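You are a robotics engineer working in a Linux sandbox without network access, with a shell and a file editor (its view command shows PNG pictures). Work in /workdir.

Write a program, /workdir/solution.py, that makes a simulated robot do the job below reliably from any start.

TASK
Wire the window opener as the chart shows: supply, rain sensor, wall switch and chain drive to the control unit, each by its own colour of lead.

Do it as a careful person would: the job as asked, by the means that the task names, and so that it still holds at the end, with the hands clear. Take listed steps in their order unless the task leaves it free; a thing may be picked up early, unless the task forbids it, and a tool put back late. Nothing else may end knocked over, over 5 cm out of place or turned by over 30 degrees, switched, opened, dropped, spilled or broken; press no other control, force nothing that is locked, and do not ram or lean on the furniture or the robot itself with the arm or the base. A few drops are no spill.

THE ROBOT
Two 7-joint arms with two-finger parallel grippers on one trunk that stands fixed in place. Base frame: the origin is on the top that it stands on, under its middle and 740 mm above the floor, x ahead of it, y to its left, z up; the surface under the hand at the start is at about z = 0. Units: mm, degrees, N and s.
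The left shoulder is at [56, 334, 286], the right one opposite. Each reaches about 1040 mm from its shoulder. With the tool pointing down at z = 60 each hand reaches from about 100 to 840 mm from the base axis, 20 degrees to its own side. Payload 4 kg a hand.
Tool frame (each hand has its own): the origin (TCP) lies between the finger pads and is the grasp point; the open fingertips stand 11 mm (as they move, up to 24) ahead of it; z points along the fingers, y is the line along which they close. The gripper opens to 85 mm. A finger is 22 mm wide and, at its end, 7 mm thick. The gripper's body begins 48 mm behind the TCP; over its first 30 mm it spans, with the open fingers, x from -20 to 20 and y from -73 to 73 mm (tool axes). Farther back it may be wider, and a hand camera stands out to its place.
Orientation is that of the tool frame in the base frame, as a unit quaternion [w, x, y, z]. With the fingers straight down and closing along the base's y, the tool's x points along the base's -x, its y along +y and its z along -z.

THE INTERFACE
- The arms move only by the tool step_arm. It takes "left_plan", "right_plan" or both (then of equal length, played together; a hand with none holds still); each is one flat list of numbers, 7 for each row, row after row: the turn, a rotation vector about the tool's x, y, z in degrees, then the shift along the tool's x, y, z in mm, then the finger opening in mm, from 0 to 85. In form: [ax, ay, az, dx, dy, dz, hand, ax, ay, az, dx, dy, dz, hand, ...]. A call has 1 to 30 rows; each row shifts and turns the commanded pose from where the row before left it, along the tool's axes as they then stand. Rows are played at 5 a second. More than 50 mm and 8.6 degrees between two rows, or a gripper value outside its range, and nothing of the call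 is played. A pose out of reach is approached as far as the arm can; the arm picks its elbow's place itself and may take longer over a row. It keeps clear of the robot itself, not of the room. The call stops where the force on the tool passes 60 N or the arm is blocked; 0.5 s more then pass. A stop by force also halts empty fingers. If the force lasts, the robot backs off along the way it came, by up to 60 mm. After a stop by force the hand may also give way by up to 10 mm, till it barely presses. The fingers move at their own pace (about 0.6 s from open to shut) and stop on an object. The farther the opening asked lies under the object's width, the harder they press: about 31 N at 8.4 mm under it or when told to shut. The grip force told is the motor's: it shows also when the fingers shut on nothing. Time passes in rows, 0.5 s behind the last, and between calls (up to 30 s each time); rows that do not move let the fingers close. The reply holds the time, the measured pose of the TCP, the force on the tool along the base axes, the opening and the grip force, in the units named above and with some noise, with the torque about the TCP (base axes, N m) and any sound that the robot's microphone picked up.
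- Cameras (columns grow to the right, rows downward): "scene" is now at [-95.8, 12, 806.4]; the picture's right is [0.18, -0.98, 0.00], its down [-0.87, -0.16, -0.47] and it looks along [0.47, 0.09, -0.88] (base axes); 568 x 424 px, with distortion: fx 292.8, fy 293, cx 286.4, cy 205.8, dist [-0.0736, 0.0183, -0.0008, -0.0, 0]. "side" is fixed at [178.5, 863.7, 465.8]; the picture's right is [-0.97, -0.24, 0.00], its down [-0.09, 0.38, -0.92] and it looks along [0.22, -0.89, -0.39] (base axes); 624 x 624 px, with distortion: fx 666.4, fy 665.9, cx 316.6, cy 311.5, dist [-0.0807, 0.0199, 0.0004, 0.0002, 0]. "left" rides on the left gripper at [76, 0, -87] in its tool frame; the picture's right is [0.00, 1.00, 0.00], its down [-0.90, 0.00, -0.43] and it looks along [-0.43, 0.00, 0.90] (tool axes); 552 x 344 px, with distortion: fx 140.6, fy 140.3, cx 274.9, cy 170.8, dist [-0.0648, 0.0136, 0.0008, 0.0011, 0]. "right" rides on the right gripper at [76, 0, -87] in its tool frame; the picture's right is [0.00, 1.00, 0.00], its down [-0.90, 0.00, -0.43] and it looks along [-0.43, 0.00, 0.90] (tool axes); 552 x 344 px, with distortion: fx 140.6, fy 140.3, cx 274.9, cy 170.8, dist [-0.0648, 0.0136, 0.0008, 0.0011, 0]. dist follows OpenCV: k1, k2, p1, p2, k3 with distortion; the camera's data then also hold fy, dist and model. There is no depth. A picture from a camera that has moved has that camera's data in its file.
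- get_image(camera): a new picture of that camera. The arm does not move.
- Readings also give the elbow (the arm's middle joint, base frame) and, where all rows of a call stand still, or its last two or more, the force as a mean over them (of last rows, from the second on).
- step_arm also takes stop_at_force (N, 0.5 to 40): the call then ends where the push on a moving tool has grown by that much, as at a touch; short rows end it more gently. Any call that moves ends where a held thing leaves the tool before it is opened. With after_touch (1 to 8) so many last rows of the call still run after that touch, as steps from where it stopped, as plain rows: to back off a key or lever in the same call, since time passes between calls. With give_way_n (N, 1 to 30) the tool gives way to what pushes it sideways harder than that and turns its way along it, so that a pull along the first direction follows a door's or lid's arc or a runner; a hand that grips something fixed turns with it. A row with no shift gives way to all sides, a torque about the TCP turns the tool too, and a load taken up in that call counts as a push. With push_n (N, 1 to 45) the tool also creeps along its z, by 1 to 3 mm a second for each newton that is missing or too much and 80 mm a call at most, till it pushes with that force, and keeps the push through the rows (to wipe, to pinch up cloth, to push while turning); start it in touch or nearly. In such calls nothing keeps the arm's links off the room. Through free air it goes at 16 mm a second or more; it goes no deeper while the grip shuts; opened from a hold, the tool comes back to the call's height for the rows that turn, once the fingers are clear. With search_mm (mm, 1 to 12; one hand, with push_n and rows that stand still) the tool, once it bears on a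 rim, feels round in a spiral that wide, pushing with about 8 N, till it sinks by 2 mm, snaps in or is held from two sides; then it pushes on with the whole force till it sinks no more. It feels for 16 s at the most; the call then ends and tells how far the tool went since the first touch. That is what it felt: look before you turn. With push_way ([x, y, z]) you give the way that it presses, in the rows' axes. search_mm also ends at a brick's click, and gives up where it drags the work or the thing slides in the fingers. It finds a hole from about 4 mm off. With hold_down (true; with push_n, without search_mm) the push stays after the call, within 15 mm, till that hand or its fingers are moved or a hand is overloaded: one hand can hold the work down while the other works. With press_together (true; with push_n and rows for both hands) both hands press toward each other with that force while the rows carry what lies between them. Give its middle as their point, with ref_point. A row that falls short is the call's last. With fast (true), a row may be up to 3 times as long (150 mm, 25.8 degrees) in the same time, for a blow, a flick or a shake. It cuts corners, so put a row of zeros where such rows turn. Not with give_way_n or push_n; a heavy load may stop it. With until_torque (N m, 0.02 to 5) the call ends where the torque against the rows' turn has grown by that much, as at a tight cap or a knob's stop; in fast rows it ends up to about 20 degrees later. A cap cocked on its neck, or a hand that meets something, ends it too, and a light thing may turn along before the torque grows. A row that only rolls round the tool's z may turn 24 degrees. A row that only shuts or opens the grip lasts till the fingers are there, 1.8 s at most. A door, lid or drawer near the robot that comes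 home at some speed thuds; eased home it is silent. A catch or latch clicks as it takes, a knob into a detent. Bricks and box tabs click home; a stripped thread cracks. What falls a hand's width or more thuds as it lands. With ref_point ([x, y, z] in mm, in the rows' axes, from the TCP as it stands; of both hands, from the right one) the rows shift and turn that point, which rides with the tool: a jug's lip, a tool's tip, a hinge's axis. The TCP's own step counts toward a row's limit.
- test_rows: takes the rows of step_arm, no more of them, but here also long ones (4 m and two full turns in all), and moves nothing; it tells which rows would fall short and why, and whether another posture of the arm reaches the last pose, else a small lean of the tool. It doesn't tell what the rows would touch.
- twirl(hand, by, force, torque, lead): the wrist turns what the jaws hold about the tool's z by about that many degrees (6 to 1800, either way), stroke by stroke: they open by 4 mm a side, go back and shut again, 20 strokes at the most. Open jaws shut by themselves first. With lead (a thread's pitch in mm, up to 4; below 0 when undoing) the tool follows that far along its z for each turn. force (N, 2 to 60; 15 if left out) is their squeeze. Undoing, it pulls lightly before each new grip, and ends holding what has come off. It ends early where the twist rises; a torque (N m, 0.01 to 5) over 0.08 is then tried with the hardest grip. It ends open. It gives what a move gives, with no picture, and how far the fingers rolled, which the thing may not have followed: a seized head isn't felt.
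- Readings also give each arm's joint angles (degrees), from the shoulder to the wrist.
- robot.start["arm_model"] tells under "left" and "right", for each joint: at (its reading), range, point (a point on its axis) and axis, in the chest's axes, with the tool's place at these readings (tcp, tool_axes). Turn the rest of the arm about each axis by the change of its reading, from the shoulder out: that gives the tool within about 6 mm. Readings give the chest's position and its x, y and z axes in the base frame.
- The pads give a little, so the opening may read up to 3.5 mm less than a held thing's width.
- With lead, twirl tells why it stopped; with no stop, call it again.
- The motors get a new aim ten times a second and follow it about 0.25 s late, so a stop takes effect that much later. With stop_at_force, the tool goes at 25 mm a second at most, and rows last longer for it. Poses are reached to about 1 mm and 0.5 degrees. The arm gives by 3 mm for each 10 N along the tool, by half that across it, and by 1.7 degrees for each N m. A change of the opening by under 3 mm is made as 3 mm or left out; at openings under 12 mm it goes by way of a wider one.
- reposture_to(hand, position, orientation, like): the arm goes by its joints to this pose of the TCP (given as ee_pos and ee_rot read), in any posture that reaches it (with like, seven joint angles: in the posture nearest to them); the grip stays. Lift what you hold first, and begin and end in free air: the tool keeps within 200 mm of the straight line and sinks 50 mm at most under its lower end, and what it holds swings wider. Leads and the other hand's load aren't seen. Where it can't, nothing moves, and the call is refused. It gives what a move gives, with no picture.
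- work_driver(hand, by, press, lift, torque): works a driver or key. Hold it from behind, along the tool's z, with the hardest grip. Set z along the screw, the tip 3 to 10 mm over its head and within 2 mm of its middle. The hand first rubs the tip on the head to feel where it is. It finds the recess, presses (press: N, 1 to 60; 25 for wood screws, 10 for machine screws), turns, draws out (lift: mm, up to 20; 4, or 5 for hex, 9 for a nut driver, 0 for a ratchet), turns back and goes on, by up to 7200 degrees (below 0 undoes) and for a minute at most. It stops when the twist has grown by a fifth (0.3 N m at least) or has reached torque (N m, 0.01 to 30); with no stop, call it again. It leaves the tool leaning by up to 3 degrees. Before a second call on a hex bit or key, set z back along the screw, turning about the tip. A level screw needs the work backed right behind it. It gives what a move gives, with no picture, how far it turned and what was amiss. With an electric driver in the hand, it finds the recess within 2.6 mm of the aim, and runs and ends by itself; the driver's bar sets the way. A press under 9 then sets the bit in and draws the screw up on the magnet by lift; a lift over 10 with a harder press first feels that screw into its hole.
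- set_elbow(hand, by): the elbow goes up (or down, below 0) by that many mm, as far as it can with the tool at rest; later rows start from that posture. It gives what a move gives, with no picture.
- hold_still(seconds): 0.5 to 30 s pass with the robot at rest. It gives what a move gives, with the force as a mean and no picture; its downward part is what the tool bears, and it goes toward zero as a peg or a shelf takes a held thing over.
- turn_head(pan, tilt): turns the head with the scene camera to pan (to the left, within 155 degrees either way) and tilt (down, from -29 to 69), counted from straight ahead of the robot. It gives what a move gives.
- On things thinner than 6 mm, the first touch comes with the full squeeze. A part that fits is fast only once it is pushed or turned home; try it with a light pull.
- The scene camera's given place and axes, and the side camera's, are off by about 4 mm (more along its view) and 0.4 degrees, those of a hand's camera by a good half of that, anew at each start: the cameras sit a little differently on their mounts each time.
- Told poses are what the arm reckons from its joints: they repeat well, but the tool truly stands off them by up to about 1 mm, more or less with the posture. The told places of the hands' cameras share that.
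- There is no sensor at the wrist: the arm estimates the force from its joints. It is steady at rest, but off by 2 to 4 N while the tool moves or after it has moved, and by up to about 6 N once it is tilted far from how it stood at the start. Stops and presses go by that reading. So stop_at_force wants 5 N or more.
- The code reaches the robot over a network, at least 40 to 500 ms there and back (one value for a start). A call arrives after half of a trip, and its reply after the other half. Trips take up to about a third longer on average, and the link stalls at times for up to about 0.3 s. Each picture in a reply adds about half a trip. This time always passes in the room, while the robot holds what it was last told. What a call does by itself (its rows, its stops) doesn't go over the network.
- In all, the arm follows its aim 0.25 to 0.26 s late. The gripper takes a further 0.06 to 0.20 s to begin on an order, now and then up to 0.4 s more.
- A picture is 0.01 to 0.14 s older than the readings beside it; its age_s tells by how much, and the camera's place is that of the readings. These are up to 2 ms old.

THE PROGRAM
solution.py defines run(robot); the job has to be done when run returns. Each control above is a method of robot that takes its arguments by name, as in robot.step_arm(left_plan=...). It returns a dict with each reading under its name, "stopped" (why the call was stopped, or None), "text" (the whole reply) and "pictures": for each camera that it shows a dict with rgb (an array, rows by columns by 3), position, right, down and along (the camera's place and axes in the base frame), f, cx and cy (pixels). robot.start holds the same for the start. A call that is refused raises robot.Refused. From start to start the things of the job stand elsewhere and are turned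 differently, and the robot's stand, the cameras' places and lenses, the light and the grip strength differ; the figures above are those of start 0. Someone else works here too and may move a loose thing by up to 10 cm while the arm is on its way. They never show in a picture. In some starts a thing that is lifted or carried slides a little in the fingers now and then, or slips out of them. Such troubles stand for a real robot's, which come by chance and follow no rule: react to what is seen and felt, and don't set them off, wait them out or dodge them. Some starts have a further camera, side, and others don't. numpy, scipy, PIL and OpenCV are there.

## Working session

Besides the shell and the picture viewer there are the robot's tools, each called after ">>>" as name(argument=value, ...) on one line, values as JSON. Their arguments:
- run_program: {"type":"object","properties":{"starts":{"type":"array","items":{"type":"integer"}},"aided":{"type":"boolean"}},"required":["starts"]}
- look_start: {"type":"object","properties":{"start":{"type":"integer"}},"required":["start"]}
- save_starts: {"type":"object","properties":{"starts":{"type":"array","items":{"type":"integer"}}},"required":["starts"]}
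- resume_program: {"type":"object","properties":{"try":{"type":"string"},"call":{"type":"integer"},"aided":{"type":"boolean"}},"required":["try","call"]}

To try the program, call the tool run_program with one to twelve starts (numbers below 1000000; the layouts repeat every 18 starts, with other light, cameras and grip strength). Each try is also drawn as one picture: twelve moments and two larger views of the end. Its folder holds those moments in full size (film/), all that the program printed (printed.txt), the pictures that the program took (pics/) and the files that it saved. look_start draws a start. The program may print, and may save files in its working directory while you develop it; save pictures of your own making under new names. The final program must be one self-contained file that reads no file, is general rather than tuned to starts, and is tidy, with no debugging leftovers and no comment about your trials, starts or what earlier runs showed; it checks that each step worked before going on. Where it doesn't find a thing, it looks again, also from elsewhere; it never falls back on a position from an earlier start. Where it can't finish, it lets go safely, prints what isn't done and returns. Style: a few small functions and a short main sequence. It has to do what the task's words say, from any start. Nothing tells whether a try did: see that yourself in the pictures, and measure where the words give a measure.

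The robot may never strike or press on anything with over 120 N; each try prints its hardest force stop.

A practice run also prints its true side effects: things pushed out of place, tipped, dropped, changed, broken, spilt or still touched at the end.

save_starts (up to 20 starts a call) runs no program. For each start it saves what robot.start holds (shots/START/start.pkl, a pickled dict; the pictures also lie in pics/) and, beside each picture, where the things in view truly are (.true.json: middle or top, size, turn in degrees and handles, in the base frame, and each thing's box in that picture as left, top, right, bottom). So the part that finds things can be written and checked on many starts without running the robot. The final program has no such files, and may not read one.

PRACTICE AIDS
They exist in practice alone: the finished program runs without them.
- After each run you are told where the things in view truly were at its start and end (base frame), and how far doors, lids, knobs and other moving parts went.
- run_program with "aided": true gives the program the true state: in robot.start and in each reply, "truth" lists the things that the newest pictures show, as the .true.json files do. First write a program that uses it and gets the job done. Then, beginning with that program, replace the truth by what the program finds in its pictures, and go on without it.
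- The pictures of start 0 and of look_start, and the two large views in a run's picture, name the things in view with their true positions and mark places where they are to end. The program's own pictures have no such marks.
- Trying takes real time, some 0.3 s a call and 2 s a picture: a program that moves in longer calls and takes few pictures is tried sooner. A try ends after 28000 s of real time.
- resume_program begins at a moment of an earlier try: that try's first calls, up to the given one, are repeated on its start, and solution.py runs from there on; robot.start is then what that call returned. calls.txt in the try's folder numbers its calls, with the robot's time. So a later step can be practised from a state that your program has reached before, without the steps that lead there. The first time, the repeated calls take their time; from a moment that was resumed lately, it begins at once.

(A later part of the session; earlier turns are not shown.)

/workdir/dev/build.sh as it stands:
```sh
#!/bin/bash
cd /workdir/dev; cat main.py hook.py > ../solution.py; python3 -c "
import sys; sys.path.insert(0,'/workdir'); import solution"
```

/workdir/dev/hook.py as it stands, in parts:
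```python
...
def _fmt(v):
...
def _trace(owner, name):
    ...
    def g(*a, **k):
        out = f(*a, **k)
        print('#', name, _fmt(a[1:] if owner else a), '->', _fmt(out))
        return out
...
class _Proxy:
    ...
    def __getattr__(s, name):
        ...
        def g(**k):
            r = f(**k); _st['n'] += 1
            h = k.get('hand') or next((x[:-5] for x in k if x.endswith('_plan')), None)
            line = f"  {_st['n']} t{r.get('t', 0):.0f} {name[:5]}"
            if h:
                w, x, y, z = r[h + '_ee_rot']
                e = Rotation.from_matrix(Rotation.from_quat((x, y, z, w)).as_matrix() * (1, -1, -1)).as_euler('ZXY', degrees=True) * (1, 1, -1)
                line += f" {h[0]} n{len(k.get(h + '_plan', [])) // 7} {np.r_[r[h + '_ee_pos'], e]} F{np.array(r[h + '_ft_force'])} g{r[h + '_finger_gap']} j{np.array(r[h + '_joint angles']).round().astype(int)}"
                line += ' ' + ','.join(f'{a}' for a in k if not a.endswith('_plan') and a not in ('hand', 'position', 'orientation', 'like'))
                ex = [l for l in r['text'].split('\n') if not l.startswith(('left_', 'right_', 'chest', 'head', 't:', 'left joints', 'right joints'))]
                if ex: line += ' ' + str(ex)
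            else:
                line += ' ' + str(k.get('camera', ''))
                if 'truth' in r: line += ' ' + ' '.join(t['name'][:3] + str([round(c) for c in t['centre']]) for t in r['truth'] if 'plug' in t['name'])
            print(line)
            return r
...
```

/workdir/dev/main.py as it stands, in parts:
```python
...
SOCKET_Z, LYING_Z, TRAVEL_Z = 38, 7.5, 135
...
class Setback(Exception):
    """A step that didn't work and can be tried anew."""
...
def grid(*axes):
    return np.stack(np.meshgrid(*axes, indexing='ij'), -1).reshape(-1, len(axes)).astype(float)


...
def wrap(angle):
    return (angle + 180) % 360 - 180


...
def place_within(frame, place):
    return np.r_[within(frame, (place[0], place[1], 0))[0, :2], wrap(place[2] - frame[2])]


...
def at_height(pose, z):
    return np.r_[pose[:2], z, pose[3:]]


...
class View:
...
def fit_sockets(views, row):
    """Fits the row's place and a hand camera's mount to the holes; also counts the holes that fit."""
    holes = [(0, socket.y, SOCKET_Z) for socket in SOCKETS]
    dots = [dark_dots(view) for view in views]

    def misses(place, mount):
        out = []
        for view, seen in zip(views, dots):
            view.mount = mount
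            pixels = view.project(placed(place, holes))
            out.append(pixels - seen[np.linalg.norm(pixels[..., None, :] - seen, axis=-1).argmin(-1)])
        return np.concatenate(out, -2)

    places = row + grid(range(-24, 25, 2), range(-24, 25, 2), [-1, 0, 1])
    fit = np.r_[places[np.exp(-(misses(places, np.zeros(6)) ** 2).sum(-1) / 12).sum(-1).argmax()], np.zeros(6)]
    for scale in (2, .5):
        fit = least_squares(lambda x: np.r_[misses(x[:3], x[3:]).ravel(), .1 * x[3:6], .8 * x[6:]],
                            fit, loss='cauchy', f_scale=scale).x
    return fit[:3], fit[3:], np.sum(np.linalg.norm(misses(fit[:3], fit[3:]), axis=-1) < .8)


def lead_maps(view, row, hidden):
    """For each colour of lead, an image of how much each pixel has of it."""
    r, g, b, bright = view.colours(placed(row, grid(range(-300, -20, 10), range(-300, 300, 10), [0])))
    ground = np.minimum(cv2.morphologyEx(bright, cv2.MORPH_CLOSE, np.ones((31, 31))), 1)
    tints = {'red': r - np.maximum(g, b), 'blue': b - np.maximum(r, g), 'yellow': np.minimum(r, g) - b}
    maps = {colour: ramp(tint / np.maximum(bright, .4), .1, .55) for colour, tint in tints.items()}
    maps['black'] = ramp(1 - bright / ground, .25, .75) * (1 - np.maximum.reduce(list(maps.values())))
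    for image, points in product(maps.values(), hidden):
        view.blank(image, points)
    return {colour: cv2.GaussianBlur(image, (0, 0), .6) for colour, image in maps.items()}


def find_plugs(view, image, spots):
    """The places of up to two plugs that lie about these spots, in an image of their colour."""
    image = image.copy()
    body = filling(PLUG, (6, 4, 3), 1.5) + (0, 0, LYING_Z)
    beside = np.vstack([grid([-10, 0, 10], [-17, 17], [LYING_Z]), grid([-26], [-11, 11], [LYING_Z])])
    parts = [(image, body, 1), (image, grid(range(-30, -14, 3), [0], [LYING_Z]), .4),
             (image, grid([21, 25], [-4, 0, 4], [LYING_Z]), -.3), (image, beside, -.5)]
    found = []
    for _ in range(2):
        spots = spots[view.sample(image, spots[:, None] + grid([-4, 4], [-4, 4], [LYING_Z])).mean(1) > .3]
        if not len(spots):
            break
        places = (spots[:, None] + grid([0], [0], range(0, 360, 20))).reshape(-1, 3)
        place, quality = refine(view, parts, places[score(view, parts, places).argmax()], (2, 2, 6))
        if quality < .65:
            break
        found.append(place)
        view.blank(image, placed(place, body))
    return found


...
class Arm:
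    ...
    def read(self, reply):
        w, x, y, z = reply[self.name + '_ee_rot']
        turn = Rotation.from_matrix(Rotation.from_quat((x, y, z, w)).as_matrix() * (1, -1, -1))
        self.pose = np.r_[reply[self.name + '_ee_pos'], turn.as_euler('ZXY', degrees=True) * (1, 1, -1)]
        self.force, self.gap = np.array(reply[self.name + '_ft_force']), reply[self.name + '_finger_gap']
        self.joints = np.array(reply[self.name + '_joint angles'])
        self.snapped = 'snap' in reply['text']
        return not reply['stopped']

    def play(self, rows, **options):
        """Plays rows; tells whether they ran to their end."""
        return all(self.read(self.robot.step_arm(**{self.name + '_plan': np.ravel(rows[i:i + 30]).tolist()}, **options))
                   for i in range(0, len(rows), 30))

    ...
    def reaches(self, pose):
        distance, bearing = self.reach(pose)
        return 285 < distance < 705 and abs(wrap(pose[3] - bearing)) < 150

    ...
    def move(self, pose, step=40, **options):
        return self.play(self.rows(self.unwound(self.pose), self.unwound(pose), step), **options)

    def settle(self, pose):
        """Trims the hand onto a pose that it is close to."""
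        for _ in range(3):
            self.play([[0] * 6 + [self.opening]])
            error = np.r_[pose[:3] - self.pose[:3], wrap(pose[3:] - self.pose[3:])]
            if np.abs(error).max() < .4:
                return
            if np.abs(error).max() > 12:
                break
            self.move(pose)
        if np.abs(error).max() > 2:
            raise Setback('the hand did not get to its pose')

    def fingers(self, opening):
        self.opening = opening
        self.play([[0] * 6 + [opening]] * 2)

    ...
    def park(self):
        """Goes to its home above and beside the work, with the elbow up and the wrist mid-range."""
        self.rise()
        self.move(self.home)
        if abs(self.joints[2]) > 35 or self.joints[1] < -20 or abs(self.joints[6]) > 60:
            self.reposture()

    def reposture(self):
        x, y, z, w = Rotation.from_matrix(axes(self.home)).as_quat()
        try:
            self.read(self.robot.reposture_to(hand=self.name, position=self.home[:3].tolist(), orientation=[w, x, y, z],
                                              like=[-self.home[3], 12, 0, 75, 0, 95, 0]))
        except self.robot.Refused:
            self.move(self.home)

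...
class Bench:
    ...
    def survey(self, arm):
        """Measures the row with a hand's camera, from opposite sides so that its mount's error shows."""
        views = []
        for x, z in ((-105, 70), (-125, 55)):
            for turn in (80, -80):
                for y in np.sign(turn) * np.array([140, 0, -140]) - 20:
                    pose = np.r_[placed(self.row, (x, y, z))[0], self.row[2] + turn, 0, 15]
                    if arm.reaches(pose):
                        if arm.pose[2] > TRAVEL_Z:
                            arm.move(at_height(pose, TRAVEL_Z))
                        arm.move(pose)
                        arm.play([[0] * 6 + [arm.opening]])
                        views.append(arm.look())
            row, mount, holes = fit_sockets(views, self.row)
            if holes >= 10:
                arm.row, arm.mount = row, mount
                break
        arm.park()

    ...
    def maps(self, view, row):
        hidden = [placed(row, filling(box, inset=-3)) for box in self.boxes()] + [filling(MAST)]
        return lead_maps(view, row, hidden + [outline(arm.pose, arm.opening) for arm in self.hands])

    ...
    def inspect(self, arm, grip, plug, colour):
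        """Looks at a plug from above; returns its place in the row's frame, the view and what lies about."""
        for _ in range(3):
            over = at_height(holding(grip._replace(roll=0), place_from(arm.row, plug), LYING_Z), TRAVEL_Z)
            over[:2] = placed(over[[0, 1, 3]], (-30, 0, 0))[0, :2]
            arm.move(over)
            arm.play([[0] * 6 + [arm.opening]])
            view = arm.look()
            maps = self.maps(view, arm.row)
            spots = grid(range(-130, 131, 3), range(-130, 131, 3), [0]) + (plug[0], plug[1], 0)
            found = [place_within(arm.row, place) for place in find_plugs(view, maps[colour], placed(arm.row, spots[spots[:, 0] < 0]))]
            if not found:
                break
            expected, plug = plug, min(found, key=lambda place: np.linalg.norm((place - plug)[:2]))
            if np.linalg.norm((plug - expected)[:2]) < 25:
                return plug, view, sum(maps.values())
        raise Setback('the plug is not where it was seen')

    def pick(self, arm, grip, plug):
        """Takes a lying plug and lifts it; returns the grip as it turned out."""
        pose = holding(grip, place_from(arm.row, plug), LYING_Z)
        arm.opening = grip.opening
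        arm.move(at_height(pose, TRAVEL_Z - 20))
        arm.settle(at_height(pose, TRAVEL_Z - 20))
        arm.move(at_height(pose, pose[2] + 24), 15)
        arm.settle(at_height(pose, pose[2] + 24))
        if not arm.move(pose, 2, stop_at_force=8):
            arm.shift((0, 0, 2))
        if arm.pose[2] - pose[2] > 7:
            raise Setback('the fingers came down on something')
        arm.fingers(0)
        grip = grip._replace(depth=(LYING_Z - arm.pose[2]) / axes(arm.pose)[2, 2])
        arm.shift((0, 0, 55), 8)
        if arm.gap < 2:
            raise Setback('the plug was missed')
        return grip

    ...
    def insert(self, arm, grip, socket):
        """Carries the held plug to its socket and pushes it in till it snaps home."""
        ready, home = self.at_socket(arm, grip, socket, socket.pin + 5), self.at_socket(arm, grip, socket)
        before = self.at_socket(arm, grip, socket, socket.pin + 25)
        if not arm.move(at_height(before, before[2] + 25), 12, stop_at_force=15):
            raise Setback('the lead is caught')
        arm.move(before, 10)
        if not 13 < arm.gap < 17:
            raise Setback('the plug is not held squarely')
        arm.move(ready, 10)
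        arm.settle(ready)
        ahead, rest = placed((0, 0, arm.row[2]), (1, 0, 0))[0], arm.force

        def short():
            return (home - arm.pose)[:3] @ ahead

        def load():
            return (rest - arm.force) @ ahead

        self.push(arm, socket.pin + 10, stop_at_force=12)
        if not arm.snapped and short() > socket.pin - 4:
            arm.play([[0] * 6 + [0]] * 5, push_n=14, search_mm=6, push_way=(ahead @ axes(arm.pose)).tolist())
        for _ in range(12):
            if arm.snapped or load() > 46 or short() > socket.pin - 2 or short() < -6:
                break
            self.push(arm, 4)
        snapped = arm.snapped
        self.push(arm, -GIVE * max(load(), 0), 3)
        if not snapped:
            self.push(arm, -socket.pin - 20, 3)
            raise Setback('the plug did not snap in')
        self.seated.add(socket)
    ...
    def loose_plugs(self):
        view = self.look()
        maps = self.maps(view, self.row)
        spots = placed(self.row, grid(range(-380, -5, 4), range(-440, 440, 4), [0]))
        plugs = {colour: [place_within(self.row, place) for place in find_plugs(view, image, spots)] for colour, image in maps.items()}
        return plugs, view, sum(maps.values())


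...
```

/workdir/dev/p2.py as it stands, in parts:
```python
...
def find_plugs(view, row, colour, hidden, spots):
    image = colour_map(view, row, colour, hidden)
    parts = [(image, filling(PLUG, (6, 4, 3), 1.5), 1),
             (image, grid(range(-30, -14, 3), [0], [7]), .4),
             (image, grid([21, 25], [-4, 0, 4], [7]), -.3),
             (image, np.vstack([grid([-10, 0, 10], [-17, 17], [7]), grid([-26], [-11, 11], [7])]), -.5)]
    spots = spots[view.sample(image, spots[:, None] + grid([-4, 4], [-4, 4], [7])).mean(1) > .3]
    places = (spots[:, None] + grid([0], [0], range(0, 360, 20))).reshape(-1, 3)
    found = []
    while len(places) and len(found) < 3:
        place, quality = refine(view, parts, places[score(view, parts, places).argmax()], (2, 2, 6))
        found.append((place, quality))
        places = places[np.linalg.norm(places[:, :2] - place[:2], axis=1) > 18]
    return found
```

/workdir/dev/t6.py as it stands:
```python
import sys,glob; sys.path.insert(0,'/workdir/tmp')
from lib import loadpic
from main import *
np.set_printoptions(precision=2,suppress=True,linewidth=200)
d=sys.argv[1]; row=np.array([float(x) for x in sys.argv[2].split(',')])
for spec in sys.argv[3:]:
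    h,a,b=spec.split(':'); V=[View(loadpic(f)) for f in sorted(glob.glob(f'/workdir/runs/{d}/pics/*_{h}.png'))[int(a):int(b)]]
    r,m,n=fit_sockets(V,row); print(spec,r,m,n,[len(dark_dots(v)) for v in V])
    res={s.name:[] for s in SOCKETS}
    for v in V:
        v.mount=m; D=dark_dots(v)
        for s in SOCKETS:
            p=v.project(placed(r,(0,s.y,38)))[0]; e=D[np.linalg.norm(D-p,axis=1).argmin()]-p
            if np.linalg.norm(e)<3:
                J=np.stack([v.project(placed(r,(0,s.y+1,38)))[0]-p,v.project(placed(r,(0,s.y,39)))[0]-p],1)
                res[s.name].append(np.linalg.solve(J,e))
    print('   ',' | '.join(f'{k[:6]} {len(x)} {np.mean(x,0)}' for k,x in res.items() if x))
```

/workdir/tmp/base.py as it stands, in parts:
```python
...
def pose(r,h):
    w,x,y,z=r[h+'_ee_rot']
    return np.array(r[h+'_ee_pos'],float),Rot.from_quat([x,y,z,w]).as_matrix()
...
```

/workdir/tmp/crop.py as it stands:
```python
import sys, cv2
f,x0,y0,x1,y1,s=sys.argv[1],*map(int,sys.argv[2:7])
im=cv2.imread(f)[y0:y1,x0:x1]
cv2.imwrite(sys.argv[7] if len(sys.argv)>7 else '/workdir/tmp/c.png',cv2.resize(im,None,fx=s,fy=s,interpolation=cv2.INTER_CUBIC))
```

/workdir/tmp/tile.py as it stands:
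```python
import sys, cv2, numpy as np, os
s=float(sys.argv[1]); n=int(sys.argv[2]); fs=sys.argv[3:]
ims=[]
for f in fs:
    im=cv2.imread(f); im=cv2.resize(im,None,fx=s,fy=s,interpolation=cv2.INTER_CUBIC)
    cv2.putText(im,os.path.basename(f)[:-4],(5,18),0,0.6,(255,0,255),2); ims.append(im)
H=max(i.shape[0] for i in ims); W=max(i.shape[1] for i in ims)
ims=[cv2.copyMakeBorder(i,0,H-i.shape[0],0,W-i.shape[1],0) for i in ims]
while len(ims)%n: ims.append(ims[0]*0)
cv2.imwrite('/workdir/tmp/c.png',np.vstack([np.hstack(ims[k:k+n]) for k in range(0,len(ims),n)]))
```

```bash
cd /workdir/dev && python3 - <<'E'
s=open('main.py').read()
a=s.index("    places = row + grid(range(-24, 25, 2)"); b=s.index("def lead_maps")
s=s[:a]+'''    places = row + grid(range(-24, 25, 3), range(-24, 25, 3), [-1, 0, 1])
    fit = np.r_[places[np.exp(-(misses(places, np.zeros(6)) ** 2).sum(-1) / 60).sum(-1).argmax()], np.zeros(6)]
    for gate in (12, 3, 1.2):
        near = np.linalg.norm(misses(fit[:3], fit[3:]), axis=-1) < gate
        fit = least_squares(lambda x: np.r_[misses(x[:3], x[3:])[near].ravel(), .1 * x[3:6], x[6:]],
                            fit, loss='soft_l1', f_scale=.5).x
    return fit[:3], fit[3:], near.sum()


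'''+s[b:]
open('main.py','w').write(s)
E
python3 t6.py 008_start12 441.5,12.4,-.9 left:1:7 left:7:12 left:1:12 right:1:7 right:7:13 right:1:13; python3 t6.py 004_start0 445,70,0 left:1:26; grep -E '^  (16[6-9]|17[0-5]|22[6-9]|23[0-5]|30[4-9]|31[0-9]|320) ' ../runs/008_start12/printed.txt | sed 's/ j\[[^]]*\]//' | cut -c1-330
```

```text
left:1:7 [439.74  15.1    0.01] [ 0.82  0.68  3.21 -0.23  0.06  0.04] 15 [6, 6, 7, 4, 7, 7]
    rain s 2 [-0.21 -0.15] | RAIN 3 [0.08 0.1 ] | wall s 2 [-0.06 -0.16] | SWITCH 3 [0.08 0.1 ] | POWER 2 [-0.16 -0.05] | MOTOR 3 [0.11 0.03]
left:7:12 [440.09  15.19   0.04] [0.89 1.18 2.55 0.   0.05 0.03] 10 [7, 7, 7, 4, 5]
    rain s 1 [0.04 0.02] | RAIN 2 [0.15 0.23] | wall s 2 [-0.19  0.  ] | SWITCH 3 [0.07 0.1 ] | POWER 1 [-0.32 -0.5 ] | MOTOR 1 [ 0.01 -0.12]
left:1:12 [439.9   14.85   0.01] [ 0.4   1.    2.89 -0.11  0.18  0.16] 25 [6, 6, 7, 4, 7, 7, 7, 7, 7, 4, 5]
    rain s 3 [-0.07 -0.04] | RAIN 5 [0.12 0.19] | wall s 4 [-0.08 -0.07] | SWITCH 6 [0.06 0.07] | POWER 3 [-0.32 -0.25] | MOTOR 4 [0.07 0.1 ]
right:1:7 [440.8   14.37  -0.11] [ 1.8  -0.11 -1.05  0.06  0.18  0.1 ] 14 [6, 7, 7, 6, 9, 7]
    rain s 2 [ 0.45 -0.05] | RAIN 3 [-0.08 -0.01] | wall s 2 [-0.18 -0.03] | SWITCH 2 [-0.15  0.02] | POWER 2 [0.21 0.08] | MOTOR 3 [-0.07 -0.02]
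right:7:13 [441.33  14.97  -0.11] [ 1.63 -0.14 -1.4   0.11  0.14 -0.02] 10 [6, 7, 6, 8, 7, 6]
    rain s 2 [ 0.31 -0.03] | RAIN 2 [ 0.05 -0.04] | wall s 2 [-0.22  0.01] | SWITCH 3 [-0.19  0.06] | POWER 1 [ 0.21 -0.09]
right:1:13 [441.01  14.54  -0.14] [ 2.16  0.21 -1.21  0.22  0.05  0.08] 24 [6, 7, 7, 6, 9, 7, 6, 7, 6, 8, 7, 6]
    rain s 4 [ 0.44 -0.09] | RAIN 5 [-0.07  0.05] | wall s 4 [-0.18 -0.  ] | SWITCH 5 [-0.11  0.03] | POWER 3 [ 0.17 -0.09] | MOTOR 3 [-0.23 -0.09]
left:1:26 [439.67  64.67  -0.06] [ 2.21  0.31 -0.82 -0.23  0.08  0.04] 42 [5, 3, 6, 6, 7, 8, 6, 6, 7, 2, 6, 4, 2, 4, 5, 3, 5, 6, 2, 2, 2, 7, 4, 9, 7]
    rain s 6 [-0.02  0.02] | RAIN 10 [-0.03 -0.02] | wall s 7 [-0.01 -0.04] | SWITCH 9 [-0.04  0.  ] | POWER 5 [-0.01  0.18] | chain  3 [ 0.13 -0.06] | MOTOR 3 [0.05 0.04]
  166 t270 step_ r n1 [ 398.7 -150.2   57.7   -0.1    0.    11.9] F[2.4 0.  0. ] g15.3 
  167 t271 step_ r n1 [ 398.7 -150.1   57.7   -0.1    0.    11.9] F[2.3 0.  0.1] g15.3 
  168 t276 step_ r n25 [ 416.2 -150.9   58.2   -0.2    0.    11.7] F[ 1.5 -0.1  0.2] g15.3 stop_at_force ['heard: snap', "stopped in row 25 (right hand): the force on the tool changed by as much as was asked; the commanded pose now lies on the row's line, as far along as the tool got"]
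  169 t277 step_ r n1 [ 416.  -151.1   57.9    0.2   -0.    12.3] F[0.6 0.  2.1] g15.3 
  170 t278 step_ r n2 [ 415.7 -150.1   57.1    0.1   -0.1   11.9] F[ 1.7  1.2 -0.4] g25.8 
  171 t280 step_ r n4 [ 415.  -150.1  136.3    0.1    0.1   12.1] F[2.  0.4 0. ] g25.8 
  172 t283 step_ r n11 [ 412.3 -475.9  430.8  -21.9   -0.1   -0.1] F[ 0.9 -0.2  0.1] g25.8 
  173 t286 repos r n0 [ 411.8 -477.5  430.1  -21.8    0.3   -0.1] F[ 1.8  0.9 -0.1] g25.8 
  174 t0 get_i scene red[196, 29, 8] red[243, 21, 8] blu[427, 39, 38] blu[427, 185, 38] yel[305, -88, 8] yel[427, -150, 38] bla[196, -76, 8] bla[243, -68, 8]
  175 t290 step_ r n16 [ 306.8 -129.   132.6   86.4    0.    11.5] F[2.6 0.4 0.9] g25.8 
  226 t374 step_ l n1 [402.8 291.3  55.2   0.2  24.   12. ] F[-1.   0.6 -0.4] g15.3 
  227 t375 step_ l n1 [402.8 291.2  55.3   0.2  23.9  12. ] F[-1.   0.6 -0.4] g15.3 
  228 t376 step_ l n1 [401.7 291.3  56.4   0.2  23.9  12. ] F[ 0.6  0.4 -0.8] g15.3 
  229 t376 step_ l n1 [401.8 291.4  56.3   0.2  24.   12. ] F[ 0.9  0.1 -0.7] g15.3 
  230 t377 step_ l n1 [402.  291.5  56.2  -0.3  23.9  12. ] F[0.2 2.3 0. ] g15.3 
  231 t381 step_ l n20 [412.2 291.9  55.9  -0.1  24.3  12. ] F[-0.9 -0.4  0.1] g15.0 stop_at_force ["stopped in row 18 (left hand): the force on the tool changed by as much as was asked; the commanded pose now lies on the row's line, as far along as the tool got"]
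  232 t383 step_ l n5 [412.3 291.9  56.1  -0.2  24.3  11.6] F[-7.2 -2.1  2.2] g15.0 
  233 t384 step_ l n5 [413.  291.9  56.3  -0.3  24.3  11.2] F[-14.8  -3.    7.4] g15.0 
  234 t386 step_ l n5 [417.2 291.9  56.2  -0.1  24.3  11.4] F[-13.8  -3.3   6.6] g15.0  ['heard: snap']
  235 t387 step_ l n3 [417.1 292.   55.9  -0.   24.3  12. ] F[-1.1 -0.2  0.8] g15.0 
  304 t504 step_ r n2 [251.4 -76.8  25.   97.1   0.2   0.2] F[0.3 0.5 0.4] g15.0 
  305 t506 step_ r n7 [250.8 -76.3  79.9  97.2   0.2   0.2] F[ 0.2  1.  -0.9] g15.0 
  306 t516 step_ r n19 [ 382.3 -255.4   80.6   -0.3    0.     0.1] F[ 0.5  1.  -0.6] g15.3 stop_at_force
  307 t517 step_ r n3 [ 382.1 -255.4   55.3   -0.2    0.     0.1] F[ 1.1  0.1 -0.3] g15.3 
  308 t518 step_ r n3 [ 403.4 -254.6   55.5   -0.3    0.    -0. ] F[-0.4  0.1 -0.7] g15.3 
  309 t519 step_ r n1 [ 403.2 -254.4   55.6   -0.2    0.     0.1] F[-0.6  0.1 -0.8] g15.3 
  310 t520 step_ r n1 [ 402.5 -254.9   55.5    0.1    0.    -0.2] F[-1.2  0.5 -0.2] g15.3 
  311 t521 step_ r n1 [ 402.5 -255.    55.7    0.1   -0.1   -0.2] F[-1.2  0.5 -0.2] g15.3 
  312 t525 step_ r n20 [ 410.3 -255.5   56.    -0.1   -0.2   -0.5] F[-0.7 -0.2 -1.4] g15.0 stop_at_force ["stopped in row 17 (right hand): the force on the tool changed by as much as was asked; the commanded pose now lies on the row's line, as far along as the tool got"]
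  313 t538 step_ r n5 [ 413.3 -254.7   59.1   -1.6   -0.4   -6.3] F[-1.9  1.1 -0.7] g15.0 push_n,search_mm,push_way ['the right tool went since the first touch: [2.6, 0.9, 2.9]', 'stopped in row 5 (right hand): it sank and bears again, or is held from two sides; the commanded pose is now the measured one']
  314 t540 step_ r n4 [ 413.4 -254.6   59.2   -1.6   -0.6   -6.6] F[-7.6  0.9  1.7] g15.0 
  315 t541 step_ r n4 [ 413.6 -254.6   59.4   -1.6   -0.6   -7.1] F[-13.6   0.7   4. ] g15.0 
  316 t543 step_ r n4 [ 413.7 -254.7   59.6   -1.5   -0.6   -7.4] F[-20.4   1.9   8.3] g15.0 
  317 t544 step_ r n4 [ 413.9 -254.7   59.5   -1.5   -0.6   -8.3] F[-26.4   1.4   9.9] g15.0 
  318 t546 step_ r n4 [ 418.2 -254.9   57.5   -1.3   -0.6   -8.3] F[-24.4   1.1   4.9] g15.0  ['heard: snap']
  319 t547 step_ r n4 [ 417.9 -254.9   57.    -1.5   -0.5   -7. ] F[-6.   1.  -3.5] g15.0 
  320 t549 step_ r n2 [ 418.  -254.8   57.    -1.5   -0.5   -7. ] F[-0.8  1.1 -0.8] g25.8 
```

```bash
cd /workdir; ls runs/008_start12/pics/*.png | tail -4; python3 tmp/tile.py 1.5 2 $(ls runs/008_start12/pics/*_right.png | tail -1) $(ls runs/008_start12/pics/*_left.png | tail -1); cp tmp/c.png tmp/d.png; python3 tmp/crop.py $(ls runs/008_start12/pics/*_scene.png | tail -1) 160 120 436 290 6; python3 -c "
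import cv2,numpy as np
a=cv2.imread('/workdir/tmp/c.png');b=cv2.imread('/workdir/tmp/d.png');cv2.imwrite('/workdir/tmp/c.png',cv2.resize(np.vstack([a,b]),None,fx=.8,fy=.8,interpolation=cv2.INTER_AREA))"
```

```text
runs/008_start12/pics/337_right.png
runs/008_start12/pics/364_scene.png
runs/008_start12/pics/367_left.png
runs/008_start12/pics/397_scene.png
```

View /workdir/tmp/c.png

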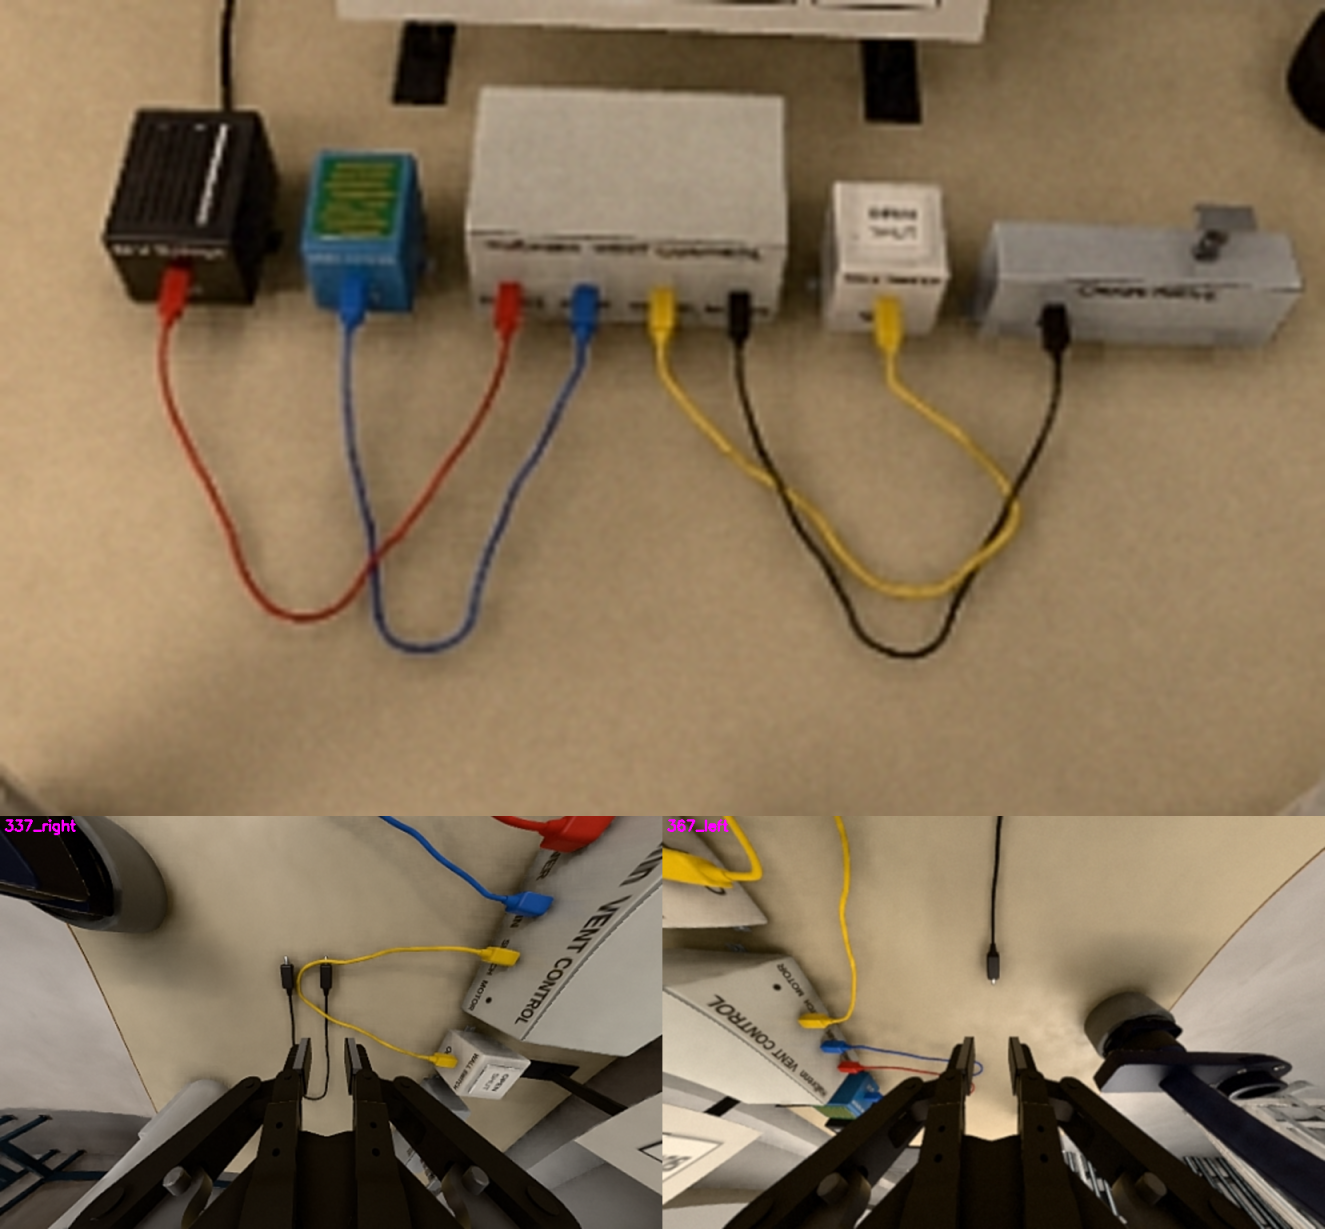

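```bash
cd /workdir/dev && python3 - <<'E'
s=open('main.py').read()
def rep(a,b,n=1):
    global s
    assert s.count(a)>=1,a
    s=s.replace(a,b) if n==0 else s.replace(a,b,n)
rep("like=[-self.home[3], 12, 0, 75, 0, 95, 0]","like=[-np.sign(self.shoulder[1]) * self.home[3], 12, 0, 75, 0, 95, 0]")
rep("285 < distance","272 < distance")
rep("abs(self.joints[2]) > 35","abs(self.joints[2]) > 45")
a=s.index("    def settle"); b=s.index("    def fingers")
s=s[:a]+'''    def pause(self):
        self.play([[0] * 6 + [self.opening]])

    def settle(self, pose, step=40):
        """Moves to a pose and trims the hand onto it."""
        for _ in range(3):
            self.move(pose, step)
            self.pause()
            error = np.abs(np.r_[pose[:3] - self.pose[:3], wrap(pose[3:] - self.pose[3:])]).max()
            if error < .8:
                return
        if error > 2.5:
            raise Setback('the hand did not get to its pose')

'''+s[b:]
rep("arm.play([[0] * 6 + [arm.opening]])","arm.pause()",0)
rep('''        arm.move(at_height(pose, TRAVEL_Z - 20))
        arm.settle(at_height(pose, TRAVEL_Z - 20))
        arm.move(at_height(pose, pose[2] + 24), 15)
        arm.settle(at_height(pose, pose[2] + 24))
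''','''        arm.settle(at_height(pose, TRAVEL_Z - 15))
        arm.settle(at_height(pose, pose[2] + 24), 15)
''')
rep('''        arm.move(ready, 10)
        arm.settle(ready)
''','''        arm.settle(ready, 10)
''')
rep("short() > socket.pin - 4","short() > socket.pin / 2 + 3")
rep("short() > socket.pin - 2 or","short() > socket.pin - 1 or")
rep("        found.append(place)\n","        found.append((place, quality))\n")
rep("[place_within(arm.row, place) for place in find_plugs","[place_within(arm.row, place) for place, _ in find_plugs")
rep("{colour: [place_within(self.row, place) for place in find_plugs(view, image, spots)] for colour, image in maps.items()}",
    "{colour: [place_within(self.row, place) for place, _ in find_plugs(view, image, spots)][:2 - sum(s.colour == colour for s in self.seated)] for colour, image in maps.items()}")
open('main.py','w').write(s)
s=open('hook.py').read()
rep("""F{np.array(r[h + '_ft_force'])} g{r[h + '_finger_gap']} j{np.array(r[h + '_joint angles']).round().astype(int)}\"""","""F{np.array(r[h + '_ft_force']).round().astype(int)} g{r[h + '_finger_gap']}\"
                if name != 'step_arm' or r[h + '_ee_pos'][2] > 400: line += f" j{np.array(r[h + '_joint angles']).round().astype(int)}\"
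                P = [t['centre'] for t in r.get('truth', []) if 'plug' in t['name']]
                if P and r[h + '_finger_gap'] < 22:
                    L = (np.array(P) - r[h + '_ee_pos']) @ Rotation.from_quat((x, y, z, w)).as_matrix()
                    line += ' in' + str(L[np.linalg.norm(L - (0, 0, 20), axis=1).argmin()])""")
rep("if ex: line += ' ' + str(ex)","if ex: line += ' ' + ' / '.join(l.split('; the commanded')[0].replace('the force on the tool changed by as much as was asked', 'force').replace(' hand)', ')') for l in ex)")
rep("if 'truth' in r:","if 'truth' in r and k.get('camera') == 'scene':")
rep("            print(line)","            print(' '.join(line.split()).replace('[ ', '['))")
rep("print('#', name, _fmt(a[1:] if owner else a), '->', _fmt(out))","print(' '.join(f'# {name} {_fmt(a[1:] if owner else a)} -> {_fmt(out)}'.split()).replace('[ ', '['))")
open('hook.py','w').write(s)
E
./build.sh
```

```text
(no output)
```

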